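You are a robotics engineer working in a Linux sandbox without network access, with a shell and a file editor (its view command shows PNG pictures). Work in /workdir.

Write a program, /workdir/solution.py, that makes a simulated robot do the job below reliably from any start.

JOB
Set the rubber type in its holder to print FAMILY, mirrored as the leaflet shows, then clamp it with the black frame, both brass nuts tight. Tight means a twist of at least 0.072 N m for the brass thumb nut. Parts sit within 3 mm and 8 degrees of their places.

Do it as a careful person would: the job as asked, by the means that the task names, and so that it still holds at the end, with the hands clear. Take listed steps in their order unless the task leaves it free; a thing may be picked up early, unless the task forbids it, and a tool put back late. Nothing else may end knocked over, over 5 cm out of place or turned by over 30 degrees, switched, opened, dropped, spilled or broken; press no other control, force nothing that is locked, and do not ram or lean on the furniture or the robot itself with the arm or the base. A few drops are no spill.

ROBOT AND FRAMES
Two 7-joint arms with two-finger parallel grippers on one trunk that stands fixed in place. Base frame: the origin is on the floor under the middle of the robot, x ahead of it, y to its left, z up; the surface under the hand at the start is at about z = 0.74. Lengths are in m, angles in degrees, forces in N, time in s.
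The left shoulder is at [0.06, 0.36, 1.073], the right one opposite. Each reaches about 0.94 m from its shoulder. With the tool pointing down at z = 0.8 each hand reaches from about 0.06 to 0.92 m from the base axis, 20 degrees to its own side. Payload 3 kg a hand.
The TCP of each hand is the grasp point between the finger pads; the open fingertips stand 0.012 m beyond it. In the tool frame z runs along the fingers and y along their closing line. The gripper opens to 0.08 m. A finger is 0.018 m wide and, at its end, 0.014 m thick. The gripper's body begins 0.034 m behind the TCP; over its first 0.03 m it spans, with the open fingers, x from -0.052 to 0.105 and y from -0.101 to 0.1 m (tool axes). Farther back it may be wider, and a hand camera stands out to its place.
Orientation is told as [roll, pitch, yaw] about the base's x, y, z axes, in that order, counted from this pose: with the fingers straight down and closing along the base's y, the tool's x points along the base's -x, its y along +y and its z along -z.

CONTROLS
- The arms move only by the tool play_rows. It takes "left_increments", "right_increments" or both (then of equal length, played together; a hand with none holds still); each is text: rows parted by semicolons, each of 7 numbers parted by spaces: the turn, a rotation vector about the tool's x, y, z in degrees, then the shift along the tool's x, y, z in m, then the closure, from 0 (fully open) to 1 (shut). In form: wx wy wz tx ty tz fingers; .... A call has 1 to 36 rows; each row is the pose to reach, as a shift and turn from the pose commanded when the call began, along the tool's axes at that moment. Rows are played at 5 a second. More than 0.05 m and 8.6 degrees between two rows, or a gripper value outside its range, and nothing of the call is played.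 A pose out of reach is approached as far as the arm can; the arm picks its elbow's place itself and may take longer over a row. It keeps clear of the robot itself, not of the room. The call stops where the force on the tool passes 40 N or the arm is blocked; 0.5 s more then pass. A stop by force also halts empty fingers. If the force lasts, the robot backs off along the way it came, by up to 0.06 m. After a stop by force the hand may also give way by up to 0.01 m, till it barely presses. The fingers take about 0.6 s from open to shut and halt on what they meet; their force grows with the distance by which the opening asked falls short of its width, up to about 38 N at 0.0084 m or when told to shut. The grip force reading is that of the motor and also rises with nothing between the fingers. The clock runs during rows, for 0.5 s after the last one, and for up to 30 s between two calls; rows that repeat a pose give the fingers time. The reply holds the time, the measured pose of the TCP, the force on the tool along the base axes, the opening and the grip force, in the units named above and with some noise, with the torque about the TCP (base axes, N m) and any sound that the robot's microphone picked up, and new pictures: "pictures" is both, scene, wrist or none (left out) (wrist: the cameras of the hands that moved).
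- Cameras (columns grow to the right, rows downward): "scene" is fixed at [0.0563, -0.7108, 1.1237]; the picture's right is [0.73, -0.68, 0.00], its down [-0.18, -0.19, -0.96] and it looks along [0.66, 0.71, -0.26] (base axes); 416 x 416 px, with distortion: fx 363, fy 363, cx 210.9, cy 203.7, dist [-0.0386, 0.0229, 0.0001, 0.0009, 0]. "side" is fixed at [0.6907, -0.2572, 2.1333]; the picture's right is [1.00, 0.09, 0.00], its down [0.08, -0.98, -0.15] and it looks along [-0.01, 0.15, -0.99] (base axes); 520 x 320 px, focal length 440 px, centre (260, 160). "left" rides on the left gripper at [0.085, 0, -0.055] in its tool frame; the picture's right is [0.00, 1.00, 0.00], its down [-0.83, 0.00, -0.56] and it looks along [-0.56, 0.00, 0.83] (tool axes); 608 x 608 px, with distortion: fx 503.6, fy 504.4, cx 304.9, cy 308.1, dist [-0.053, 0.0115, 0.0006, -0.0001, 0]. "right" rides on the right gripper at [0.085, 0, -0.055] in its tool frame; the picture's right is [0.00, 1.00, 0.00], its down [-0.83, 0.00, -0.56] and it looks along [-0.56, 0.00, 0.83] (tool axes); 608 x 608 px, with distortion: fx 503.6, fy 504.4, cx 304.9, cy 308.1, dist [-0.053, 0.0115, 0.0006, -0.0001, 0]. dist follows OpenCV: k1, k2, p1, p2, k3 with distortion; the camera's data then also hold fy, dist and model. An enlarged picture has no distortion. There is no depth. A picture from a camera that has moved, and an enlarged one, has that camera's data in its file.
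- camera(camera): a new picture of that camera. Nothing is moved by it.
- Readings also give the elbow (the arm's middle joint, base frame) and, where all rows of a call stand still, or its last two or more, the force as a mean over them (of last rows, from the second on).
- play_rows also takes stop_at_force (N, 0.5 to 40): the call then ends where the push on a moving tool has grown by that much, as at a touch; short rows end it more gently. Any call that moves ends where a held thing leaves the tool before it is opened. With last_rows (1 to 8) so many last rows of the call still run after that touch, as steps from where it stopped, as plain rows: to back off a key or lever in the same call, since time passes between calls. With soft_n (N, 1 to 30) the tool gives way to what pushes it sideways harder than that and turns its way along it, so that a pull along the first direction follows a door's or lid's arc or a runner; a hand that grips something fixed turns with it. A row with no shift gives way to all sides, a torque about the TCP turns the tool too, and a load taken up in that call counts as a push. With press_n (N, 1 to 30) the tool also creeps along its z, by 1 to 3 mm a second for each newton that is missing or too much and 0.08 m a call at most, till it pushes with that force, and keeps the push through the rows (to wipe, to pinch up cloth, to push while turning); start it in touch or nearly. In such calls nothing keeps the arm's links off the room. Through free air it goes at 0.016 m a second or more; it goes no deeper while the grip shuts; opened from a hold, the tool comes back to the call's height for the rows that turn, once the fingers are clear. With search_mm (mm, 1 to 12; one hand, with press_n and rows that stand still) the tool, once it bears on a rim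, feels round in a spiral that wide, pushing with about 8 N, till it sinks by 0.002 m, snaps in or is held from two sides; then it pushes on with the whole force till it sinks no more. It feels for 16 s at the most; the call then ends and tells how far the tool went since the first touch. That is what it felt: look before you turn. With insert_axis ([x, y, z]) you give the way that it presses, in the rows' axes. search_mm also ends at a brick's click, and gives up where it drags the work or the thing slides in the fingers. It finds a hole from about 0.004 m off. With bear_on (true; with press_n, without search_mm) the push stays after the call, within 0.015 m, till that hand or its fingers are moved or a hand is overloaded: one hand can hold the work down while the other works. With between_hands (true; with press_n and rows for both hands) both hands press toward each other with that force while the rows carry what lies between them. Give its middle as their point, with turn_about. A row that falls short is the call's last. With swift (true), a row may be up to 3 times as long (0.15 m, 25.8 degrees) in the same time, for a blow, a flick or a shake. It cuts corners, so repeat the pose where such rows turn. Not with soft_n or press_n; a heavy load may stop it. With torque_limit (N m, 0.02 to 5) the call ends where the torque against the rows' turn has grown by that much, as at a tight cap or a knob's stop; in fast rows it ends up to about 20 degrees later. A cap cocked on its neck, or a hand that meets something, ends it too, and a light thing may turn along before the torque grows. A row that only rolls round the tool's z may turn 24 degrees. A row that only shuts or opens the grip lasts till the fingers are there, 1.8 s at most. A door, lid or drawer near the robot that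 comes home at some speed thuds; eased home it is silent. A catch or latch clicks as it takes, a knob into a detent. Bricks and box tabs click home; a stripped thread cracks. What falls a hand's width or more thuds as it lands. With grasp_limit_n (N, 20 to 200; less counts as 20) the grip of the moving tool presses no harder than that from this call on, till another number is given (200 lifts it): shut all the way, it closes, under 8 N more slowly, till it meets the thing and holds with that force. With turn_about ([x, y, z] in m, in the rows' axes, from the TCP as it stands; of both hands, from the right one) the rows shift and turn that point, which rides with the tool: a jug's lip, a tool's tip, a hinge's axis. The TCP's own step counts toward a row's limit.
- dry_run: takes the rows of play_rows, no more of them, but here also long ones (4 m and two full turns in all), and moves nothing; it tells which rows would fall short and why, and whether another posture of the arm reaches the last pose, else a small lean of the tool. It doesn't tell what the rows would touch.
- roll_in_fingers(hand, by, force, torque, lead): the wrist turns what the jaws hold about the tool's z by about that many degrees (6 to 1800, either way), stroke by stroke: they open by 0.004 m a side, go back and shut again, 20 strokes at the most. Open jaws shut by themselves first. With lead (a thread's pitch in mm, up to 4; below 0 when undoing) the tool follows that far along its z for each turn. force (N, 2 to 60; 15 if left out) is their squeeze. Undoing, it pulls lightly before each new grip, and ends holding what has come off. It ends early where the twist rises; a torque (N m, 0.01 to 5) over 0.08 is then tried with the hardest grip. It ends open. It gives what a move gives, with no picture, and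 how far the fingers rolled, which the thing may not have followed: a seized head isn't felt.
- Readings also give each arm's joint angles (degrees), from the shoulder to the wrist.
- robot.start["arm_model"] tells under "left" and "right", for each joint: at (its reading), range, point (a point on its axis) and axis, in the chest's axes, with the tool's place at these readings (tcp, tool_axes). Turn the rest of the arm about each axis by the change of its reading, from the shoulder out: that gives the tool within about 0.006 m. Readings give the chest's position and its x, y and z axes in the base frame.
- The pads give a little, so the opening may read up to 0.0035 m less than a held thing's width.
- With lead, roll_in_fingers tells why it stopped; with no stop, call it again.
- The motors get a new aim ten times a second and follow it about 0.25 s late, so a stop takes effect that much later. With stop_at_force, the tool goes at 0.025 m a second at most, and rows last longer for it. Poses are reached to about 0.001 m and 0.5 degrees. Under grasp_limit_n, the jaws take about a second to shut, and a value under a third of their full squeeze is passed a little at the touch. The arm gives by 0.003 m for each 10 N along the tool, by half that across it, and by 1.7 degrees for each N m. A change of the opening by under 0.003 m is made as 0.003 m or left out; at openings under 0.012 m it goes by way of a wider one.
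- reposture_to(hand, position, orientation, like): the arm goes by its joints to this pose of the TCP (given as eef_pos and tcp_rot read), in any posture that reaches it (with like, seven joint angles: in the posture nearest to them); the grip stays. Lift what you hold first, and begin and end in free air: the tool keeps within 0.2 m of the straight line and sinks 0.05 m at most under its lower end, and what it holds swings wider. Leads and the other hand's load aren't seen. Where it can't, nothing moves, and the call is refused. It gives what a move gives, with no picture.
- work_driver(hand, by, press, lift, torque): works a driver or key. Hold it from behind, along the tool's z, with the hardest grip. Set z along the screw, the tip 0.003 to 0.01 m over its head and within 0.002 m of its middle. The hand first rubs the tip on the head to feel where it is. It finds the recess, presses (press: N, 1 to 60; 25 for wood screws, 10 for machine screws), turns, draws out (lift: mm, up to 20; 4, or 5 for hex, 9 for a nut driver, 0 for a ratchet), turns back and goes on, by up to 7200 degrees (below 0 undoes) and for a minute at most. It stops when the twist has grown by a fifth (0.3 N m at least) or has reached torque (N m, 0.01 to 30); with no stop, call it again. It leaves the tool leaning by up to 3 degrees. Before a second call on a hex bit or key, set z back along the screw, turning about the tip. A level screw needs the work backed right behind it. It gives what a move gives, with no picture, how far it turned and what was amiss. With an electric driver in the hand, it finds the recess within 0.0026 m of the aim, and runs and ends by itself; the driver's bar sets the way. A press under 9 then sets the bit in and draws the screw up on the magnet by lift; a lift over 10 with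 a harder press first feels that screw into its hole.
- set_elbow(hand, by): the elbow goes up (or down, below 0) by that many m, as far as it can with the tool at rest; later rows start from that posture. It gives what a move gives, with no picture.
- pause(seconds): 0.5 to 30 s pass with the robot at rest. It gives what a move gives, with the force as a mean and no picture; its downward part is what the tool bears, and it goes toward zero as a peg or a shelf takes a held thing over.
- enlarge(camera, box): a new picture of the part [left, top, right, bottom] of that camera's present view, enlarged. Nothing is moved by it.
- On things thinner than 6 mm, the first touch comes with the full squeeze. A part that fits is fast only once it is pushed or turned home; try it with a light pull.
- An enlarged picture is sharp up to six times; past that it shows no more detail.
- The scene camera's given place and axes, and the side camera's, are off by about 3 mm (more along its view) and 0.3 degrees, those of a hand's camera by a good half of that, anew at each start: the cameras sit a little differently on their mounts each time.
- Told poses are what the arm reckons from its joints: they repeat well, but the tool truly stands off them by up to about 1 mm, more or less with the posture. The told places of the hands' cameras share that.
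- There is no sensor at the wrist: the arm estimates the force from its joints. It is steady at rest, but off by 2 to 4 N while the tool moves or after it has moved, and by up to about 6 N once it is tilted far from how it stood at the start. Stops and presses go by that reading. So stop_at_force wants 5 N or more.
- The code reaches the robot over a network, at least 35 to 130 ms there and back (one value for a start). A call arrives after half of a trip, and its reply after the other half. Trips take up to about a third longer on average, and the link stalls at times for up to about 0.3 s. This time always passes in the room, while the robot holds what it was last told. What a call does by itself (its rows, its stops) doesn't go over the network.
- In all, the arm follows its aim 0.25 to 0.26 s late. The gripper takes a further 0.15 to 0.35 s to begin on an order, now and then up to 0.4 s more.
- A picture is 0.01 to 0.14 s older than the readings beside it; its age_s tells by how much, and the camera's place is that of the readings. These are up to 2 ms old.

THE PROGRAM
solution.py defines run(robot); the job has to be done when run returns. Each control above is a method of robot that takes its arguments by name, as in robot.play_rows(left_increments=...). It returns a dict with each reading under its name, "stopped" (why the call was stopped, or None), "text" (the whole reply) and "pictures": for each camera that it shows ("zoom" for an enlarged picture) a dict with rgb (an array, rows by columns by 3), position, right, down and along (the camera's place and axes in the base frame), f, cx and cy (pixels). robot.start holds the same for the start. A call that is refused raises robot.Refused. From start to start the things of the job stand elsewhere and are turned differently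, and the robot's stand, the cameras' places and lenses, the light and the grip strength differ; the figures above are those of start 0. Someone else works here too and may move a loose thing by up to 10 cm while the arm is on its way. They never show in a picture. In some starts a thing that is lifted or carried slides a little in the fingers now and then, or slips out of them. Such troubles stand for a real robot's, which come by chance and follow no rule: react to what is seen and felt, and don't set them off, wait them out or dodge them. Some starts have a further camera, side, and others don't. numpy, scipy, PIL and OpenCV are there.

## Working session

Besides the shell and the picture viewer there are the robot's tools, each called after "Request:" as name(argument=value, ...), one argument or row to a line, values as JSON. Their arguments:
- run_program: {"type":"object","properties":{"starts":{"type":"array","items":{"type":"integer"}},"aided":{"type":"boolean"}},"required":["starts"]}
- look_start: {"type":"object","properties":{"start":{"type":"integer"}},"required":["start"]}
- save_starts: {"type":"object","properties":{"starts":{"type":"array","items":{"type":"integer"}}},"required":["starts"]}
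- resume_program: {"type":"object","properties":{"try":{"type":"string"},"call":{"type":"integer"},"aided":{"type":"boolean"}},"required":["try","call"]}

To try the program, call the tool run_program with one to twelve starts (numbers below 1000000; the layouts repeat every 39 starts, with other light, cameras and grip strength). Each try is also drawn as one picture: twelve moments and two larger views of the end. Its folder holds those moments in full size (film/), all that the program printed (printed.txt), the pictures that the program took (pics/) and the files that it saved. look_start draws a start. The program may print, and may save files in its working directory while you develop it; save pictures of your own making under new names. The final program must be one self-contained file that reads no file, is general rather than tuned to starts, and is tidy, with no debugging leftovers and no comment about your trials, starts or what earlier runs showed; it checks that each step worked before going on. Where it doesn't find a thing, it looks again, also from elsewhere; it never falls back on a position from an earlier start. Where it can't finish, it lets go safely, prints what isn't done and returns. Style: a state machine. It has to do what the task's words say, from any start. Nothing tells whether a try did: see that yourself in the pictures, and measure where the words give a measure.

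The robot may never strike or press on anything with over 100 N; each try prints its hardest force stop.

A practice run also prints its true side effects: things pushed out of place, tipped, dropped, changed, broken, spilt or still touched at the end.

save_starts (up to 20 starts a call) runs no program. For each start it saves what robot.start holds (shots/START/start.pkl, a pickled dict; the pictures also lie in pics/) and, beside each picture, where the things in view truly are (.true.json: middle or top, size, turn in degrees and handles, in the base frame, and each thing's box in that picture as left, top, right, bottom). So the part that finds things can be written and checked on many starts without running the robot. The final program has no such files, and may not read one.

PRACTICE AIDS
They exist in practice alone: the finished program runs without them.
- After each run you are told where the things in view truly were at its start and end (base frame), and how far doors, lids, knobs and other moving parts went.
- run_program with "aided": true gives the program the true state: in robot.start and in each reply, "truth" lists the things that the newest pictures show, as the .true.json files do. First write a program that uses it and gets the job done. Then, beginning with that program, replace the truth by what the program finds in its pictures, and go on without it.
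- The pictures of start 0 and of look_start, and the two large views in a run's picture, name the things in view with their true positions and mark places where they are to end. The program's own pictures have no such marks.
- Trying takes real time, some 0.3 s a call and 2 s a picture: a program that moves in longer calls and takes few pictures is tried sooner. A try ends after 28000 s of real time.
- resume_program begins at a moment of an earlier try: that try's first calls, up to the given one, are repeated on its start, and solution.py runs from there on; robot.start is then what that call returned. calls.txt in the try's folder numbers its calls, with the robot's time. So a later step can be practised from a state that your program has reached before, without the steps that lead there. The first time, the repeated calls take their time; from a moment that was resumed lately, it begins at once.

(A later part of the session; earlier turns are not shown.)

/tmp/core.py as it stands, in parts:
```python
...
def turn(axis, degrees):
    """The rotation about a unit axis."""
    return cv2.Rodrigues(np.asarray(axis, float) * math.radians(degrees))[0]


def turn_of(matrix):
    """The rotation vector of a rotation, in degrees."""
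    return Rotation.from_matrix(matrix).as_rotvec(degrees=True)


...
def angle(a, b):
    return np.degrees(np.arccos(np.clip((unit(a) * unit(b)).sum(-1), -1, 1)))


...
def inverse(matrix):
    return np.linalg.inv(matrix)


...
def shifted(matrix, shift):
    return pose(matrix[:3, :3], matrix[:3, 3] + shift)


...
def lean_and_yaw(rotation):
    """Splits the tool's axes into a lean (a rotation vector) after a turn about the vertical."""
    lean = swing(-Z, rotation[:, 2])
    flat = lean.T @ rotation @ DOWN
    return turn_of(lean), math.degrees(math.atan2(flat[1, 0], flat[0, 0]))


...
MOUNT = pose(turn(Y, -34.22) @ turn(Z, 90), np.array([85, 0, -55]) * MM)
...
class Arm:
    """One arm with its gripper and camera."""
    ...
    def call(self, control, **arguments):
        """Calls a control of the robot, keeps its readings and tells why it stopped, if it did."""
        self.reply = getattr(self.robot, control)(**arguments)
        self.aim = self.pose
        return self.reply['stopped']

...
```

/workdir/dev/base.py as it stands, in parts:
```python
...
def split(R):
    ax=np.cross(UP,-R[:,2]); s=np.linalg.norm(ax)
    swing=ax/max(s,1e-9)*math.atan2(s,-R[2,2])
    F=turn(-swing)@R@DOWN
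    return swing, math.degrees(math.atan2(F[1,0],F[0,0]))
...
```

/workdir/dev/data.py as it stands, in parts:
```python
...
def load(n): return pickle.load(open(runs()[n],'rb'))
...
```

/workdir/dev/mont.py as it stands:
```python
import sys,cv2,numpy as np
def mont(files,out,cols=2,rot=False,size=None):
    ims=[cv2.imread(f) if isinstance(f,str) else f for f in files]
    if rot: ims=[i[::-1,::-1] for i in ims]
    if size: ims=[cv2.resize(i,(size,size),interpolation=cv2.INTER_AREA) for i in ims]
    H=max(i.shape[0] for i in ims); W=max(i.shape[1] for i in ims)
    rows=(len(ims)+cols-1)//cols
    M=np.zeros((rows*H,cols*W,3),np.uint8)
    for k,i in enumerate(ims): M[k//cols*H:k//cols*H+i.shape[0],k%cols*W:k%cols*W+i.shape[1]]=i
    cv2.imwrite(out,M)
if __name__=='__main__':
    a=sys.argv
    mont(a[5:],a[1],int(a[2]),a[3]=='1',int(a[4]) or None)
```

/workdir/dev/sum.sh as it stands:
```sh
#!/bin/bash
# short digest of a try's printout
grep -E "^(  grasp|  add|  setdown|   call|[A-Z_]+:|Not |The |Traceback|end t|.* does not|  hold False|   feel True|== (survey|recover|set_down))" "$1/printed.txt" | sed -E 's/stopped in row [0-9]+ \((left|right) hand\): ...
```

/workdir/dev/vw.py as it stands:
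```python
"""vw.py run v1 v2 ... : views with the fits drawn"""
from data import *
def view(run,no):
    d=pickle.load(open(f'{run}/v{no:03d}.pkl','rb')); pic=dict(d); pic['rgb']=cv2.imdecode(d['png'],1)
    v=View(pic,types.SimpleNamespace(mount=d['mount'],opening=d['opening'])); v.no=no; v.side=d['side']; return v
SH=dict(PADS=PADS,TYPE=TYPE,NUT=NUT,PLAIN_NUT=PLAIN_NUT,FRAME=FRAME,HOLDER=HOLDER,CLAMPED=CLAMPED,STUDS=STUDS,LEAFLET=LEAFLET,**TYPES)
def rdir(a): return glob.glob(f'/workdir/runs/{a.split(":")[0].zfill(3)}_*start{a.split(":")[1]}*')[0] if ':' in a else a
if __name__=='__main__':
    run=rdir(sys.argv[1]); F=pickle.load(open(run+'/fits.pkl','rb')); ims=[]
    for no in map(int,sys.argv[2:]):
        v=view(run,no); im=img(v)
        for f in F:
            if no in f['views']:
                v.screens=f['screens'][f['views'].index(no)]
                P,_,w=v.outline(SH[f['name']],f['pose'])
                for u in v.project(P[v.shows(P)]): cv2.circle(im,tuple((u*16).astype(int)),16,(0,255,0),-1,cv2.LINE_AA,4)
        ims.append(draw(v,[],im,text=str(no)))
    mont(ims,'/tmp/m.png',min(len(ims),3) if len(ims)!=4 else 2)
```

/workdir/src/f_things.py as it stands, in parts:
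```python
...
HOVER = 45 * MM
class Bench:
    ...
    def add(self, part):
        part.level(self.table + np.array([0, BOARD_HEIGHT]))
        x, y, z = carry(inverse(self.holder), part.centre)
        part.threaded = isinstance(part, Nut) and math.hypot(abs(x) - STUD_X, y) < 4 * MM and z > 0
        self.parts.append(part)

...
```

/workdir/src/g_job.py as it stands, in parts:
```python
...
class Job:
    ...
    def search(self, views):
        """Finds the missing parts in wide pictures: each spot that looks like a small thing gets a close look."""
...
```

```bash
cd /workdir && dev/sum.sh runs/020_start3 | tail -n +10; echo; dev/sum.sh runs/020_start25 | tail -n +10
```

```text
  add L [0.5959,0.1772,0.7622] tilt0 yaw-96
  add None [0.695,0.2133,0.7484] tilt90 yaw43
  add nut [0.7784,-0.3956,0.7519] tilt90 yaw-126
  grasp F [0.7846,0.1058,0.7532] tilt0 yaw26 -> left c1.2 [0.7846,0.1058,0.7646] y20 p-9 r0 w38
  grasp A [0.5428,-0.2823,0.7655] tilt0 yaw-179 -> left c0.1 [0.5428,-0.2823,0.7723] y-179 p12 r0 w36
   feel True err[0.,0.,6.7] F[-0.4, 1.1, -0.4]
   call play_rows search -> SANK  [0.6137,-0.1582,0.782] open 0.0235 F [-0.4, 1.5, 2.9]
  grasp None [0.789,-0.2248,0.7519] tilt90 yaw-4 -> right c17.2 [0.7928,-0.222,0.7569] y20 p-18 r0 w46
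== set_down t215 call99 cpu51
  setdown [0.4417,-0.0556,0.7565] y90 p-18 r0 tilt 90
  setdown [0.4417,-0.0544,0.7565] y90 p-18 r0 tilt 90
   call reposture_to  -> None  [0.582,-0.6408,0.9303] open 0.0799 F [-0.9, -1.2, 0.1]
  add None [0.4426,-0.0621,0.7519] tilt90 yaw68
  grasp None [0.695,0.2133,0.7484] tilt90 yaw43 -> left c12.0 [0.6953,0.2158,0.7544] y84 p0 r0 w36
== survey t251 call114 cpu56
  add None [0.7886,0.2456,0.7519] tilt90 yaw37
  grasp None [0.7886,0.2456,0.7519] tilt90 yaw37 -> left c7.3 [0.79,0.2521,0.7579] y-102 p-27 r0 w36
== set_down t281 call128 cpu62
  setdown [0.3767,-0.1341,0.7671] y-90 p46 r0 tilt 17
  setdown [0.3767,-0.1349,0.7678] y-90 p46 r0 tilt 18
   feel True err[-0.5,0.,3.7] F[-3.5, 0.0, 1.2]
  add M [0.3749,-0.138,0.7565] tilt0 yaw-90
  grasp M [0.3749,-0.138,0.7565] tilt0 yaw-90 -> left c0.0 [0.3749,-0.138,0.7617] y-90 p0 r0 w36
   feel True err[0.3,0.2,6.] F[0.9, -0.1, 1.3]
   call play_rows search -> SANK  [0.6147,-0.1314,0.7804] open 0.0235 F [0.0, 0.3, 2.3]
  grasp None [0.4426,-0.0621,0.7519] tilt90 yaw68 -> left c7.3 [0.4426,-0.0555,0.7579] y-90 p-27 r0 w36
== set_down t342 call160 cpu68
  setdown [0.4417,-0.0635,0.767] y-90 p46 r0 tilt 17
   call reposture_to  -> None  [0.5792,0.6396,0.9294] open 0.0232 F [-0.3, 0.7, -0.3]
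  setdown [0.4415,-0.0645,0.7677] y-90 p46 r0 tilt 18
  add I [0.4402,-0.07,0.7565] tilt0 yaw90
  grasp I [0.4402,-0.07,0.7565] tilt0 yaw90 -> left c0.0 [0.4402,-0.07,0.7617] y-90 p0 r0 w36
   feel True err[0.2,-0.1,12.7] F[-1.0, 1.3, 1.9]
   call play_rows search -> SANK  [0.6154,-0.1068,0.7844] open 0.0235 F [-0.5, -0.6, 2.3]
   call play_rows search -> None  [0.614,-0.1068,0.7836] open 0.0235 F [-3.7, 7.4, 11.6]
== set_down t420 call187 cpu73
  setdown [0.4423,-0.065,0.7618] y-90 p4 r0 tilt 0
  setdown [0.4417,-0.06,0.771] y-90 p3 r0 tilt 0
  add I [0.4412,-0.0612,0.7565] tilt0 yaw89
  grasp I [0.4412,-0.0612,0.7565] tilt0 yaw89 -> left c0.0 [0.4412,-0.0612,0.7617] y-91 p0 r0 w36
  grasp L [0.5959,0.1772,0.7622] tilt0 yaw-96 -> left c0.0 [0.5959,0.1772,0.7674] y-96 p0 r0 w36
   feel True err[0.7,0.1,6.3] F[-0.2, 0.1, 2.4]
   call play_rows search -> SANK  [0.6144,-0.0833,0.7783] open 0.024 F [-2.1, 2.3, 3.1]
  grasp Y [0.706,-0.3402,0.7655] tilt0 yaw-112 -> right c0.3 [0.706,-0.3402,0.7707] y68 p0 r0 w36
   feel True err[0.5,0.1,6.] F[-0.5, 0.7, 0.3]
   call play_rows search -> SANK  [0.6159,-0.0572,0.784] open 0.024 F [-0.8, 0.6, 0.4]
   call play_rows search -> None  [0.6148,-0.0566,0.7798] open 0.024 F [8.2, 7.2, 6.3]
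  grasp frame [0.7219,-0.12,0.7537] tilt0 yaw90 -> right c0.5 [0.722,-0.16,0.7633] y90 p0 r0 w60
   feel True err[0.5,0.1,15.3] F[-1.6, -0.9, -1.0]
   call play_rows search -> SANK  [0.6143,-0.1618,0.7874] open 0.0454 F [-1.6, -0.1, 1.2]
   call play_rows search -> SANK  [0.6152,-0.1614,0.7793] open 0.0454 F [-1.3, -0.7, 2.6]
  grasp nut [0.7503,0.0309,0.7554] tilt0 yaw62 -> left c0.3 [0.7503,0.0309,0.7634] y17 p0 r0 w31
   call roll_in_fingers  -> None 1130.0 [0.6144,-0.0092,0.7893] open 0.0321 F [0.2, 0.4, 1.0]
   call roll_in_fingers  -> None 890.0 [0.6147,-0.0082,0.7885] open 0.0321 F [-0.9, 0.3, 0.2]
   call roll_in_fingers  -> TIGHT 150.0 [0.6143,-0.0072,0.7883] open 0.0321 F [-0.3, 0.5, 1.8]
  grasp nut [0.7784,-0.3956,0.7519] tilt90 yaw-126 -> right c11.4 [0.7784,-0.3956,0.7599] y180 p0 r0 w31
== set_down t762 call290 cpu85
  setdown [0.4417,-0.0598,0.7601] y90 p0 r0 tilt 90
  setdown [0.4397,-0.0635,0.7628] y60 p3 r0 tilt 90
   call play_rows  -> the held thing left the tool  [0.4396,-0.0639,0.8125] open 0.0 F [-0.8, -0.6, 0.5]
SET_DOWN: the held thing left the tool
== recover t768 call293 cpu86
== survey t770 call295 cpu86
  add nut [0.4255,-0.1039,0.7464] tilt0 yaw-59
  grasp nut [0.4255,-0.1039,0.7464] tilt0 yaw-59 -> right c0.0 [0.4255,-0.1039,0.7544] y91 p0 r0 w31
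== set_down t797 call311 cpu90
  setdown [0.4453,-0.06,0.7548] y180 p-2 r0 tilt 0
  setdown [0.4392,-0.0644,0.7559] y60 p-1 r0 tilt 0
  add nut [0.441,-0.0628,0.7464] tilt0 yaw-11
  grasp nut [0.441,-0.0628,0.7464] tilt0 yaw-11 -> right c0.0 [0.441,-0.0628,0.7544] y70 p0 r0 w31
   feel True err[0.3,-0.3,1.9] F[-0.7, -1.2, 0.3]
   call roll_in_fingers  -> None 1020.0 [0.6134,-0.2331,0.7903] open 0.034 F [-0.9, 0.4, -0.9]
   call roll_in_fingers  -> None 900.0 [0.6125,-0.234,0.7892] open 0.0321 F [-1.0, 0.0, -0.9]
   call roll_in_fingers  -> TIGHT 249.0 [0.6157,-0.2331,0.7888] open 0.0321 F [-1.4, 0.2, 0.2]
  grasp nut [0.6151,-0.0103,0.7789] tilt0 yaw-30 -> right c7.5 [0.6151,-0.0103,0.7869] y90 p0 r0 w31
   call roll_in_fingers  -> TIGHT 2.0 [0.6157,-0.0094,0.7874] open 0.0321 F [-0.2, -0.8, 0.1]
The type is set and clamped.
end t 1028.5 views 92 troubles 1

  add A [0.7851,-0.2197,0.7571] tilt0 yaw1
  add I [0.7839,-0.0831,0.7609] tilt18 yaw91
  add None [0.805,0.2481,0.7525] tilt90 yaw3
  grasp None [0.805,0.2481,0.7525] tilt90 yaw3 -> left c14.2 [0.8103,0.247,0.7575] y-12 p-18 r0 w36
== set_down t145 call65 cpu49
  setdown [0.4387,0.0202,0.7571] y135 p-18 r0 tilt 90
  setdown [0.4396,0.0192,0.7583] y135 p-18 r0 tilt 90
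  add F [0.4442,0.0155,0.7525] tilt90 yaw-71
  grasp F [0.4442,0.0155,0.7525] tilt90 yaw-71 -> left c8.0 [0.4396,0.0202,0.7585] y-50 p-27 r0 w40
== set_down t186 call83 cpu53
  setdown [0.4424,0.0197,0.7677] y90 p46 r0 tilt 17
   call reposture_to  -> None  [0.5813,0.6393,0.9294] open 0.0235 F [-1.3, 2.4, -0.6]
  setdown [0.4424,0.0199,0.7695] y90 p46 r0 tilt 20
  add F [0.4454,0.0192,0.7571] tilt0 yaw-86
  grasp F [0.4454,0.0192,0.7571] tilt0 yaw-86 -> left c0.0 [0.4454,0.0192,0.7623] y-86 p0 r0 w36
   feel True err[-0.2,0.2,7.3] F[0.9, 2.0, 1.4]
   call play_rows search -> None  [0.609,-0.0228,0.7866] open 0.0235 F [-1.7, 1.6, 10.9]
   feel True err[0.4,-0.4,6.9] F[-0.7, 1.2, 1.7]
   call play_rows search -> SANK  [0.6142,-0.0332,0.7805] open 0.0235 F [-0.4, 1.3, 2.4]
  grasp A [0.7851,-0.2197,0.7571] tilt0 yaw1 -> right c0.3 [0.7851,-0.2197,0.7623] y-179 p0 r0 w36
   feel True err[0.3,0.3,7.8] F[0.0, 0.6, -1.1]
   call play_rows search -> SANK  [0.6123,-0.0083,0.7809] open 0.024 F [0.1, -2.1, -0.2]
  grasp M [0.5619,0.3501,0.7605] tilt32 yaw-7 -> left c1.5 [0.5622,0.3529,0.771] y-7 p0 r-32 w36
   feel True err[-0.8,-0.2,8.7] F[-3.1, -1.3, 1.5]
   call play_rows search -> SANK  [0.6125,0.0157,0.787] open 0.0233 F [0.0, 1.8, 0.9]
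   call play_rows search -> SANK  [0.6124,0.0161,0.7865] open 0.0235 F [1.4, 0.3, 2.1]
   feel True err[-0.4,-0.5,6.3] F[1.5, 0.7, 0.5]
   call play_rows search -> SANK  [0.6138,0.0158,0.7861] open 0.0235 F [-0.3, 2.0, 1.4]
  grasp I [0.7839,-0.0831,0.7609] tilt18 yaw91 -> right c5.3 [0.7861,-0.0831,0.768] y1 p0 r0 w31
== set_down t369 call169 cpu62
  setdown [0.4432,0.0165,0.7644] y180 p-18 r0 tilt 0
  setdown [0.4442,0.0165,0.7648] y180 p-17 r0 tilt 0
  add I [0.4433,0.0194,0.7571] tilt0 yaw90
  grasp I [0.4433,0.0194,0.7571] tilt0 yaw90 -> right c0.0 [0.4433,0.0194,0.7623] y90 p0 r0 w36
   feel True err[1.,0.8,7.3] F[-1.0, -3.7, 1.0]
   call play_rows search -> SANK  [0.6122,0.0459,0.7807] open 0.024 F [1.3, -0.1, 1.0]
  grasp L [0.5966,0.2687,0.7661] tilt0 yaw-86 -> left c0.3 [0.5966,0.2687,0.7713] y-86 p0 r0 w36
== survey t433 call198 cpu68
  add L [0.6852,0.2451,0.7661] tilt0 yaw-89
  grasp L [0.6852,0.2451,0.7661] tilt0 yaw-89 -> left c0.0 [0.6852,0.2451,0.7713] y-89 p0 r0 w36
   feel True err[0.3,0.4,9.4] F[-0.4, 0.6, 1.4]
   call play_rows search -> SANK  [0.6142,0.0707,0.7825] open 0.0235 F [0.6, -0.7, -0.7]
  grasp Y [0.6822,-0.155,0.7661] tilt0 yaw-144 -> right c0.3 [0.6822,-0.155,0.7713] y36 p0 r0 w36
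   feel True err[0.5,0.,7.1] F[-2.8, 0.8, 0.0]
   call play_rows search -> SANK  [0.6136,0.098,0.7825] open 0.0238 F [-2.1, 0.7, 0.5]
  grasp frame [0.7215,0.03,0.7544] tilt0 yaw90 -> right c0.6 [0.7217,-0.01,0.7639] y90 p0 r0 w60
   feel True err[0.,0.2,15.7] F[-2.9, -0.3, 0.3]
   call play_rows search -> SANK  [0.6139,-0.0075,0.7878] open 0.0456 F [-0.6, -0.5, 0.6]
   call play_rows search -> SANK  [0.6138,-0.007,0.7795] open 0.0456 F [0.7, -0.1, -0.9]
  grasp nut [0.6592,0.2067,0.753] tilt0 yaw2 -> left c2.6 [0.6592,0.2067,0.764] y-110 p0 r0 w31
   feel True err[-0.3,-0.5,1.1] F[-0.9, 0.6, -0.8]
   call roll_in_fingers  -> None 1120.0 [0.6146,0.1439,0.7914] open 0.0343 F [-0.6, 0.9, 0.9]
   call roll_in_fingers  -> TIGHT 1032.0 [0.6132,0.1431,0.7918] open 0.0336 F [-0.3, 0.8, -0.6]
  grasp nut [0.7608,-0.2863,0.75] tilt31 yaw-121 -> right c1.1 [0.7614,-0.2899,0.7581] y100 p-27 r0 w32
   feel True err[0.2,0.6,4.1] F[-1.5, -0.2, -0.3]
   call play_rows search -> SANK  [0.617,-0.0778,0.79] open 0.0199 F [-0.6, -0.5, 0.8]
   call roll_in_fingers  -> None 1030.0 [0.6162,-0.0823,0.7874] open 0.0319 F [-2.5, 0.4, 1.3]
   call roll_in_fingers  -> None 1080.0 [0.616,-0.0824,0.7868] open 0.0319 F [-0.1, 0.6, 1.1]
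   call roll_in_fingers  -> TIGHT 64.0 [0.6147,-0.0793,0.7871] open 0.0319 F [-1.7, 0.0, -0.2]
  grasp nut [0.6144,0.1453,0.7797] tilt0 yaw-30 -> right c7.5 [0.6144,0.1453,0.7877] y70 p0 r0 w31
   call roll_in_fingers  -> TIGHT 2.0 [0.615,0.1448,0.7878] open 0.0319 F [-1.3, 0.1, 0.0]
The type is set and clamped.
end t 911.7 views 78 troubles 0
```

```bash
cd /workdir/dev && cat > seats.py <<'E'
from vw import *
import re
for a in sys.argv[1:]:
    run=rdir(a); L=open(run+'/printed.txt').read().split('\n== ')
    for i,b in enumerate(L):
        if not b.startswith('seat'): continue
        n=int(re.search(r'call(\d+)',b).group(1)); S=pickle.load(open(f'{run}/s{n:03d}.pkl','rb'))
        name=S['bench']['parts'][S['part']][1].get('name') or S['bench']['parts'][S['part']][0]
        goal=S['bench']['holder']@S['place'][1]@inverse(S['hold']); yaw=lean_and_yaw(goal[:3,:3])[1]; R=turn(Z,yaw)
        ends=[np.array(eval(m))-goal[:3,3] for m in re.findall(r'search -> .*? (\[[-\d.,e]+\]) open',b)]
        t=re.findall(r'feel (\w+) err(\[.*?\])',b)[-1]
        hf=re.findall(r'fit measure_hold \w+ v\[(\d+)\] q([\d.]+) d(\[.*?\])',L[i-1]); ho=re.findall(r'measure_holder [HC]\w+ v\S+ q([\d.]+) d(\[.*?\])',L[i-1])
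        nx=L[i+1].split()[0]
        print(a,name,S['arms'][0][0][0],'v'+hf[-1][0],f'yaw{yaw:.0f} p{angle(goal[:3,2],-Z):.0f} Hz{S["bench"]["holder"][2,3]*1000:.1f}','hold',(R.T@eval(hf[-1][2])).round(1),'last',t[0][0],(R.T@eval(t[1])).round(1),'ends',*[(1000*R.T@e).round(1) for e in ends],nx)
E
python seats.py 20:1 20:22 20:3 20:25 12:2 | sed 's/  */ /g; s/\[ /[/g'
```

```text
20:1 F l v34 yaw-90 p3 Hz764.5 hold [1.7 0.2 -0.4] last T [0.2 -0.1 6.8] ends [-2. -3.6 5.2] set_down
20:1 F l v39 yaw-90 p3 Hz764.4 hold [1. 0.1 -1. ] last T [0.7 -0.3 6.5] ends [-1.5 -3.3 5.5] bring
20:1 F l v40 yaw-90 p3 Hz764.3 hold [0.2 0. -0.1] last T [0.1 0. 7.1] ends [-3.3 -0.6 5.4] set_down
20:1 F l v45 yaw-90 p2 Hz764.3 hold [1.4 0.1 -3.5] last T [0.5 -0.4 6.7] ends [-1.3 -0. 5.5] bring
20:1 F l v46 yaw-90 p2 Hz764.3 hold [0.3 0. -0.2] last T [0.4 0. 6.7] ends [3.6 -0.8 0.1] confirm
20:1 A r v49 yaw-90 p12 Hz765.5 hold [-1.8 0. 0. ] last F [0.5 1.2 0.9] ends confirm
20:1 M r v52 yaw90 p0 Hz765.6 hold [-1. 0.1 -0.1] last T [-0.1 0. 6. ] ends [-0.8 0.6 -0.7] confirm
20:22 F l v29 yaw-90 p3 Hz765.3 hold [1.2 0.2 0.4] last T [0.3 0.7 7.4] ends [3.7 -0.3 0.3] confirm
20:22 A r v32 yaw90 p1 Hz765.7 hold [1.1 -0.1 0. ] last T [-0.8 -0.7 6.8] ends [-1.7 1.2 -0.1] confirm
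20:22 M l v35 yaw-90 p13 Hz765.2 hold [1. 0. -0.7] last T [0.2 -0.5 6.2] ends [-0.2 -2.7 -0.1] confirm
20:22 I r v38 yaw90 p0 Hz765.7 hold [-0.7 -0.1 -0.4] last T [-0.7 -0.4 5.5] ends [-2.6 0.8 -0.8] confirm
20:22 L l v41 yaw-90 p2 Hz765.2 hold [2.1 -0. 0. ] last T [-0.1 0.4 7.5] ends [0.5 -1.1 0.8] confirm
20:22 Y r v44 yaw91 p11 Hz765.8 hold [1.6 -0. 0.1] last T [-0. -0.5 6.8] ends [-2.4 -0. -0.5] confirm
20:22 Frame r v50 yaw90 p3 Hz765.9 hold [-2.3 0.2 -3.3] last T [0.3 -0.8 15.6] ends [-1.1 -0.1 -0.9] confirm
20:22 Nut l v62 yaw-30 p2 Hz765.3 hold [2.3 -0. -0.5] last T [0.5 -0.1 2.6] ends screw
20:22 Nut r v65 yaw30 p1 Hz765.8 hold [-1.2 -0.1 -0.8] last F [0.2 -0.4 1.9] ends screw
20:3 F l v29 yaw-90 p6 Hz763.9 hold [0.1 -0.8 0.7] last F [1.2 -0.2 1.4] ends confirm
20:3 A l v32 yaw-90 p12 Hz764.3 hold [-1.2 -0.7 -1.3] last T [0. 0. 6.7] ends [-1. -0.2 0.1] confirm
20:3 M l v48 yaw-90 p0 Hz764.7 hold [0. 0. -1.2] last T [-0.2 0.3 6. ] ends [-0.8 1.3 -0.1] confirm
20:3 I l v55 yaw-90 p4 Hz764.5 hold [-5. -0.6 -0.4] last T [0.1 0.2 12.7] ends [-5. 0.5 5.1] [-5. -0.9 4.3] set_down
20:3 I l v60 yaw-90 p2 Hz764.9 hold [-0.8 -0. -0.9] last F [-0.5 0.6 1.7] ends confirm
20:3 L l v63 yaw-90 p1 Hz764.7 hold [-2.4 0. 1.4] last T [-0.1 0.7 6.3] ends [-0.7 1.3 0.1] confirm
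20:3 Y r v66 yaw90 p1 Hz765.9 hold [2.8 -0. -1.1] last T [0.1 -0.5 6. ] ends [2.8 -0.2 2.8] [3.4 0.9 -1.4] confirm
20:3 Frame r v70 yaw90 p0 Hz765.9 hold [1.9 0.6 -0.4] last T [0.1 -0.5 15.3] ends [1.5 1.7 7.1] [1.9 0.8 -1. ] confirm
20:3 Nut l v73 yaw-30 p2 Hz764.8 hold [1.4 -0. -1.2] last F [0.2 0.3 2.3] ends screw
20:3 Nut r v87 yaw0 p2 Hz765.9 hold [2.7 -0.1 -1. ] last T [0.3 -0.3 1.9] ends screw
20:25 F l v37 yaw-90 p2 Hz764.7 hold [-0.2 -0.4 0.7] last T [-0.2 -0.2 7.3] ends [-5.7 -7.2 5.7] bring
20:25 F l v38 yaw-90 p2 Hz764.3 hold [1. -0.1 -0.5] last T [0.4 0.4 6.9] ends [2.7 -1.3 -0.5] confirm
20:25 A r v41 yaw90 p0 Hz766.3 hold [0.9 -0.1 0.4] last T [0.3 -0.3 7.8] ends [-0.9 3.6 0.3] confirm
20:25 M l v44 yaw-90 p4 Hz764.2 hold [-0.7 -0.2 0.1] last T [0.2 -0.8 8.7] ends [0.2 -2.7 2.8] [-0.2 -2.8 2.3] bring
20:25 M l v45 yaw-90 p4 Hz764.5 hold [-0. 0.1 -1.8] last T [0.5 -0.4 6.3] ends [0.1 -1.3 -0.2] confirm
20:25 I r v52 yaw90 p2 Hz766.6 hold [-0.3 -0.1 0. ] last T [0.8 -1. 7.3] ends [-0.9 3. -0.4] confirm
20:25 L l v60 yaw-90 p1 Hz764.3 hold [2.2 -0. -1.8] last T [-0.4 0.3 9.4] ends [-0. -1.1 1.8] confirm
20:25 Y r v63 yaw90 p1 Hz766.6 hold [-0.4 0. -0.5] last T [-0. -0.5 7.1] ends [0. 1.7 -0.3] confirm
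20:25 Frame r v67 yaw89 p0 Hz766.7 hold [-0.9 0.5 0.3] last T [0.2 0. 15.7] ends [-2.2 1.6 7.6] [-1.7 1.8 -0.7] confirm
20:25 Nut l v70 yaw-30 p1 Hz765.0 hold [1.6 -0.1 0.1] last T [-0. -0.6 1.1] ends screw
20:25 Nut r v73 yaw30 p4 Hz766.6 hold [-1.5 0. 2.6] last T [0.5 0.4 4.1] ends [-0.3 -0.2 2.9] screw
12:2 F r v42 yaw-90 p13 Hz765.3 hold [-0.7 0. 0.3] last T [1.3 0.9 5.3] ends [1.9 0.2 -0.5] confirm
12:2 A r v45 yaw90 p1 Hz765.4 hold [0.5 -0. -0.3] last T [-0.2 -0.4 5.7] ends [-2.1 -0.4 -0.6] confirm
12:2 M l v48 yaw-90 p1 Hz765.0 hold [1.6 0. -0.3] last F [0.4 0.4 1.5] ends confirm
12:2 I r v55 yaw90 p1 Hz765.7 hold [-1.3 0.1 -0.1] last F [-0.8 0. 0.7] ends confirm
12:2 L l v58 yaw-90 p12 Hz765.0 hold [-0.2 -0. -1.1] last F [0.3 -0.2 0.5] ends confirm
```

```bash
cd /workdir/dev && python vw.py 20:25 37 41 52 44
```

```text
(no output)
```

View /tmp/m.png

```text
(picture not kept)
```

```bash
cd /workdir && grep -h "PADS" runs/020_start*/printed.txt | cut -c1-120; awk '/== bring/{c++} c>=3 && c<=5' runs/020_start25/printed.txt | cut -c1-200 | head -42
```

```text
   fit calibrated PADS v[1] q0.99 d[1.,-0.4,1.8] r[0.,0.,0.1]
   fit calibrated PADS v[8] q0.99 d[1.1,0.6,-0.9] r[0.,0.,-0.1]
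   fit calibrated PADS v[1] q0.99 d[0.,-2.8,2.2] r[0.,0.,0.1]
   fit calibrated PADS v[8] q0.99 d[0.9,0.5,-4.1] r[0.,0.,0.]
   fit calibrated PADS v[1] q0.99 d[-0.6,0.2,0.4] r[0.,0.,0.1]
   fit calibrated PADS v[8] q0.99 d[0.9,0.4,1.] r[0.,0.,0.]
   fit calibrated PADS v[1] q0.99 d[0.1,0.5,-1.9] r[0.,0.,0.]
   fit calibrated PADS v[39] q0.93 d[-0.4,-1.,-0.6] r[0.,0.,-0.1]
== bring t226 call101 cpu57
   fit measure_hold F v[37] q0.69 d[-0.4,0.2,0.7] r[2.9,0.3,0.1]
   best measure_hold v[37] q0.93 at [0.6196,-0.033,0.8198]
  hold True F [-1.5,0.,22.2] up [0.032,-0.01,-0.999] open 0.0235
   fit measure_holder HOLDER v[37] q0.69 d[-1.5,1.9,-1.9] r[0.,0.,0.3]
== seat t228 call103 cpu59
   feel False err[-0.1,0.7,0.1] rot[-0.05,-0.14,0.24] F[1.5, 0.8, 0.1]
   feel False err[0.,0.4,0.2] rot[-0.05,-0.14,0.24] F[1.0, 1.2, -0.1]
   feel False err[-0.3,0.2,0.5] rot[-0.05,-0.14,0.24] F[0.1, 2.1, 1.1]
   feel True err[-0.2,0.2,7.3] rot[-0.05,-0.14,0.24] F[0.9, 2.0, 1.4]
   call play_rows search -> None  [0.609,-0.0228,0.7866] open 0.0235 F [-1.7, 1.6, 10.9] T [-0.17, 0.11, 0.09]
== bring t244 call109 cpu59
   fit measure_hold F v[38] q0.89 d[-0.1,-1.,-0.5] r[0.1,0.8,0.]
  hold True F [-2.5,0.,22.7] up [0.031,0.003,-1.] open 0.0235
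   fit measure_holder HOLDER v[38] q0.82 d[-0.4,-3.1,-0.4] r[0.,0.,-0.2]
== seat t245 call111 cpu59
   feel False err[0.3,-0.4,-0.1] rot[-0.15,0.02,0.07] F[0.1, 0.8, 0.1]
   feel False err[0.2,-0.4,-0.6] rot[-0.16,-0.08,0.07] F[0.8, 0.6, 0.3]
   feel False err[0.,-0.2,-0.4] rot[-0.15,0.02,0.07] F[-0.3, 0.3, 0.0]
   feel True err[0.4,-0.4,6.9] rot[-0.05,0.02,0.07] F[-0.7, 1.2, 1.7]
   call play_rows search -> stopped in row 5 (left hand): it sank and bears again, or is held from two sides; the commanded pose is now the measured one  [0.6142,-0.0332,0.7805] open 0.0235 F [-0.4, 1
== confirm t259 call118 cpu59
   fit measure_holder HOLDER v[39] q0.86 d[-0.1,-2.8,-0.2] r[0.,0.,0.]
   fit is_home F v[39] q0.76 d[0.4,1.,-0.1] r[0.2,-0.5,-0.4]
F is in its place.
== choose t259 call119 cpu59
== reach t259 call119 cpu59
  grasp A [0.7851,-0.2197,0.7571] tilt0 yaw1 -> right c0.3 [0.7851,-0.2197,0.7623] y-179 p0 r0 w36
   posture right [0.7853,-0.2191,0.8072] y-179 p-0 r0 [-8.,58.,28.,75.,-29.,54.,-156.] ik [11.,53.,0.,76.,0.,51.,-170.] elbow [0.369, -0.367, 1.18]
   fit reach A v[40] q0.95 d[0.4,-0.6,0.] r[0.1,0.,-0.2]
   feel False err[0.1,0.5,-0.2] rot[-0.31,0.14,0.07] F[-1.3, -0.7, 0.2]
   feel False err[0.4,0.2,0.2] rot[-0.31,0.04,0.07] F[-1.4, -0.5, 0.0]
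== lift t274 call124 cpu60
== bring t277 call126 cpu60
   fit measure_hold A v[41] q0.80 d[0.1,0.9,0.4] r[-0.1,-0.1,0.1]
  hold True A [1.1,-0.1,20.4] up [-0.001,0.001,-1.] open 0.024
   fit measure_holder HOLDER v[41] q0.92 d[-1.3,-0.4,-0.3] r[0.,0.,-0.1]
== seat t281 call128 cpu60
   feel False err[0.1,0.4,0.2] rot[-0.14,0.19,-0.09] F[-0.6, -0.7, -1.6]
   feel False err[0.3,0.2,0.] rot[-0.14,0.19,-0.09] F[-1.2, 0.5, 0.5]
   feel False err[0.2,0.2,0.2] rot[-0.14,0.19,-0.09] F[0.4, 0.1, -0.1]
   feel True err[0.3,0.3,7.8] rot[0.25,-0.21,0.01] F[0.0, 0.6, -1.1]
```

```bash
cd /workdir/dev && python - <<'E'
s=open('seats.py').read()
s=s.replace("        nx=L[i+1].split()[0]\n","""        nx=L[i+1].split()[0]
        if nx!='confirm': continue
        cf=re.findall(r'fit \\w+ \\w+ v\\S+ q[\\d.]+ d(\\[.*?\\])',L[i+1]); nx='H'+str((R.T@eval(cf[0])).round(1))+' blk'+str((R.T@np.add(eval(cf[0]),eval(cf[-1]))).round(1))
""").replace("'hold',(R.T@eval(hf[-1][2])).round(1),","")
open('seats2.py','w').write(s)
E
python seats2.py 20:1 20:22 20:3 20:25 | sed 's/  */ /g; s/\[ /[/g'
```

```text
20:1 F l v46 yaw-90 p2 Hz764.3 last T [0.4 0. 6.7] ends [3.6 -0.8 0.1] H[2.6 0.3 0.1] blk[2. 0.8 -0.1]
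20:1 A r v49 yaw-90 p12 Hz765.5 last F [0.5 1.2 0.9] ends H[-0.1 -0.2 -0.2] blk[-1. -0.7 -0.1]
20:1 M r v52 yaw90 p0 Hz765.6 last T [-0.1 0. 6. ] ends [-0.8 0.6 -0.7] H[-0.3 -0.3 -0.1] blk[0.3 -0.7 0.3]
20:22 F l v29 yaw-90 p3 Hz765.3 last T [0.3 0.7 7.4] ends [3.7 -0.3 0.3] H[2.6 0.3 -0.2] blk[2.8 0.7 -0.8]
20:22 A r v32 yaw90 p1 Hz765.7 last T [-0.8 -0.7 6.8] ends [-1.7 1.2 -0.1] H[0.1 0.3 0. ] blk[-0.1 0.8 -0.2]
20:22 M l v35 yaw-90 p13 Hz765.2 last T [0.2 -0.5 6.2] ends [-0.2 -2.7 -0.1] H[-0.3 -1. 0.2] blk[-1. -1.7 0.5]
20:22 I r v38 yaw90 p0 Hz765.7 last T [-0.7 -0.4 5.5] ends [-2.6 0.8 -0.8] H[-0.8 -0.1 -0.1] blk[-1.1 0.5 -0.1]
20:22 L l v41 yaw-90 p2 Hz765.2 last T [-0.1 0.4 7.5] ends [0.5 -1.1 0.8] H[-0.2 0.1 0. ] blk[-1.4 0.4 0.4]
20:22 Y r v44 yaw91 p11 Hz765.8 last T [-0. -0.5 6.8] ends [-2.4 -0. -0.5] H[0.3 0.1 -0.2] blk[-0.2 -0.1 -0.8]
20:22 Frame r v50 yaw90 p3 Hz765.9 last T [0.3 -0.8 15.6] ends [-1.1 -0.1 -0.9] H[-0.2 -0.2 -0.3] blk[0.7 -0.9 -1.1]
20:3 F l v29 yaw-90 p6 Hz763.9 last F [1.2 -0.2 1.4] ends H[2.1 -0.1 -0.3] blk[1.7 -0.5 -0.9]
20:3 A l v32 yaw-90 p12 Hz764.3 last T [0. 0. 6.7] ends [-1. -0.2 0.1] H[-0.5 -0.1 -0.4] blk[-0.4 -0.7 0.4]
20:3 M l v48 yaw-90 p0 Hz764.7 last T [-0.2 0.3 6. ] ends [-0.8 1.3 -0.1] H[0.1 0.8 -0.4] blk[-0.5 0.5 0.5]
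20:3 I l v60 yaw-90 p2 Hz764.9 last F [-0.5 0.6 1.7] ends H[0.2 -0.1 -0.2] blk[-0.3 0.2 0.4]
20:3 L l v63 yaw-90 p1 Hz764.7 last T [-0.1 0.7 6.3] ends [-0.7 1.3 0.1] H[0. 0.2 0. ] blk[-0.4 0.7 0.3]
20:3 Y r v66 yaw90 p1 Hz765.9 last T [0.1 -0.5 6. ] ends [2.8 -0.2 2.8] [3.4 0.9 -1.4] H[0.7 -0.2 -0.1] blk[1.1 0.1 -1.3]
20:3 Frame r v70 yaw90 p0 Hz765.9 last T [0.1 -0.5 15.3] ends [1.5 1.7 7.1] [1.9 0.8 -1. ] H[-0.1 0.5 0. ] blk[1. 0.6 -1.2]
20:25 F l v38 yaw-90 p2 Hz764.3 last T [0.4 0.4 6.9] ends [2.7 -1.3 -0.5] H[2.8 -0.1 -0.2] blk[1.8 0.3 -0.3]
20:25 A r v41 yaw90 p0 Hz766.3 last T [0.3 -0.3 7.8] ends [-0.9 3.6 0.3] H[0.3 0.2 0.2] blk[1. 0.7 -0.6]
20:25 M l v45 yaw-90 p4 Hz764.5 last T [0.5 -0.4 6.3] ends [0.1 -1.3 -0.2] H[0.3 -0.2 -0.4] blk[-0. 0.3 -0.1]
20:25 I r v52 yaw90 p2 Hz766.6 last T [0.8 -1. 7.3] ends [-0.9 3. -0.4] H[0.3 -0.1 -0.2] blk[0.6 0.5 -0.4]
20:25 L l v60 yaw-90 p1 Hz764.3 last T [-0.4 0.3 9.4] ends [-0. -1.1 1.8] H[0.2 0.2 0.2] blk[-0.7 0.8 -0.1]
20:25 Y r v63 yaw90 p1 Hz766.6 last T [-0. -0.5 7.1] ends [0. 1.7 -0.3] H[0.5 -0.2 0. ] blk[1.2 -0.4 -1.1]
20:25 Frame r v67 yaw89 p0 Hz766.7 last T [0.2 0. 15.7] ends [-2.2 1.6 7.6] [-1.7 1.8 -0.7] H[-0.1 -0.3 0. ] blk[0.1 -0.8 -0.6]
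```

```bash
cd /workdir/dev && cat > off.py <<'E'
from vw import *
import re
for a in sys.argv[1:]:
    run=rdir(a); L=open(run+'/printed.txt').read().split('\n== ')
    for i,b in enumerate(L):
        if not b.startswith('seat'): continue
        ld=lambda b: pickle.load(open(f"{run}/s{int(re.search(r'call([0-9]+)',b).group(1)):03d}.pkl",'rb'))
        S,B=ld(b),ld(L[i-1]); vs=re.findall(r'fit measure_hold \w+ v\[(\d+)\]',L[i-1])
        if len(vs)>1 or B['hold'] is None: continue
        hover=shifted(B['bench']['holder']@S['place'][1]@inverse(B['hold']),HOVER*Z); v=view(run,int(vs[0]))
        D=inverse(hover)@v.tool
        print(a,v.side,round(lean_and_yaw(hover[:3,:3])[1]),(1000*D[:3,3]).round(1),turn_of(D[:3,:3]).round(1),'offset',(1000*S['arms'][0][2][:3,3]).round(1),turn_of(S['arms'][0][2][:3,:3]).round(2),'mount',(1000*(S['arms'][0][1]-MOUNT)[:3,3]).round(1))
E
python off.py 20:25 20:22 | sed 's/  */ /g; s/\[ /[/g'; python - <<'E'
from data import *
for n in (0,1,2,3,22,25):
    st=pickle.load(open(f'/workdir/shots/{n}/start.pkl','rb'))
    a=[Arm(types.SimpleNamespace(start=st),s) for s in ('left','right')]
    print(n,*[(1000*x.offset[:3,3]).round(1) for x in a],*[turn_of(x.offset[:3,:3]).round(2) for x in a])
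E
```

```text
20:25 left -90 [0.9 2.3 -0.4] [-0.2 -0. -0.4] offset [-0.9 -0.7 0.6] [-0.04 -0.09 -0.08] mount [0.7 -0.4 1.1]
20:25 left -90 [-0.5 1.5 0.5] [0. 0.1 -0.3] offset [-0.9 -0.7 0.6] [-0.04 -0.09 -0.08] mount [0.7 -0.4 1.1]
20:25 right 90 [-0.9 -2.3 -0.4] [-0.1 0.1 -0.2] offset [-0.4 1.8 -0.6] [-0.05 -0.11 -0.09] mount [-0.8 -0.2 0.2]
20:25 left -90 [0.1 0.7 -1.3] [-0.1 -0.3 0. ] offset [-0.9 -0.7 0.6] [-0.04 -0.09 -0.08] mount [0.7 -0.4 1.1]
20:25 left -90 [0.1 1.1 0. ] [-0.2 0. -0.2] offset [-0.9 -0.7 0.6] [-0.04 -0.09 -0.08] mount [0.7 -0.4 1.1]
20:25 right 90 [-1. -1.8 0.7] [0.3 0.1 -0.4] offset [-0.4 1.8 -0.6] [-0.05 -0.11 -0.09] mount [-0.8 -0.2 0.2]
20:25 left -90 [-0.2 0.9 0.2] [-0.2 0.1 0.1] offset [-0.9 -0.7 0.6] [-0.04 -0.09 -0.08] mount [0.7 -0.4 1.1]
20:25 right 90 [-1.4 -1.2 -0.2] [0.2 -0.1 0.3] offset [-0.4 1.8 -0.6] [-0.05 -0.11 -0.09] mount [-0.8 -0.2 0.2]
20:25 right 90 [-0.9 -2.7 0.7] [0.2 0. -0. ] offset [-0.4 1.8 -0.6] [-0.05 -0.11 -0.09] mount [-0.8 -0.2 0.2]
20:25 left -30 [-0.3 -0.3 -0.3] [-0.2 -0.3 0.4] offset [-0.9 -0.7 0.6] [-0.04 -0.09 -0.08] mount [0.7 -0.4 1.1]
20:25 right 30 [-0.8 -0.7 0.6] [0.4 -0.3 -0.2] offset [-0.4 1.8 -0.6] [-0.05 -0.11 -0.09] mount [-0.8 -0.2 0.2]
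20:22 left -90 [0.7 1.4 -0.2] [0.2 -0. -0.4] offset [-0.9 0.1 0.3] [-0.11 0.03 0.02] mount [1.9 -0.4 -3.8]
20:22 right 90 [-2.3 -1.8 -0.2] [0.2 -0. 0.4] offset [0.8 1.2 -0.4] [-0.1 -0.03 -0.03] mount [-0.9 2.8 2. ]
20:22 left -90 [1. 0.7 1.4] [-0.2 0.2 -0.5] offset [-0.9 0.1 0.3] [-0.11 0.03 0.02] mount [1.9 -0.4 -3.8]
20:22 right 90 [-2.2 -0. -0.4] [0.1 -0.1 -0. ] offset [0.8 1.2 -0.4] [-0.1 -0.03 -0.03] mount [-0.9 2.8 2. ]
20:22 left -90 [0.9 0.9 0.1] [-0. -0.2 0.1] offset [-0.9 0.1 0.3] [-0.11 0.03 0.02] mount [1.9 -0.4 -3.8]
20:22 right 90 [-1.6 -1.4 -0.7] [-0.2 -0. 0.3] offset [0.8 1.2 -0.4] [-0.1 -0.03 -0.03] mount [-0.9 2.8 2. ]
20:22 right 90 [-1.4 -0.3 -0.1] [0.2 -0. 0. ] offset [0.8 1.2 -0.4] [-0.1 -0.03 -0.03] mount [-0.9 2.8 2. ]
20:22 left -30 [-1.4 -0.1 0.5] [-0. -0. 0.4] offset [-0.9 0.1 0.3] [-0.11 0.03 0.02] mount [1.9 -0.4 -3.8]
20:22 right 30 [-0.1 0.1 -0.9] [-0.1 -0.3 0.1] offset [0.8 1.2 -0.4] [-0.1 -0.03 -0.03] mount [-0.9 2.8 2. ]
0 [-1.1 -0.4  0.8] [ 0.7  1.6 -0.2] [-0.05  0.02  0.05] [-0.06 -0.    0.02]
1 [-1.4 -0.8  1. ] [0.3 1.6 0.1] [0.08 0.07 0.08] [0.09 0.05 0.02]
2 [-0.7  0.5  0.7] [ 1.4  0.2 -0.3] [ 0.03 -0.03 -0.  ] [ 0.07 -0.   -0.02]
3 [ 1.  -0.5  0.7] [-1.5 -0.8 -0. ] [ 0.01  0.04 -0.02] [ 0.01 -0.   -0.03]
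22 [-0.9  0.1  0.3] [ 0.8  1.2 -0.4] [-0.11  0.03  0.02] [-0.1  -0.03 -0.03]
25 [-0.9 -0.7  0.6] [-0.4  1.8 -0.6] [-0.04 -0.09 -0.08] [-0.05 -0.11 -0.09]
```

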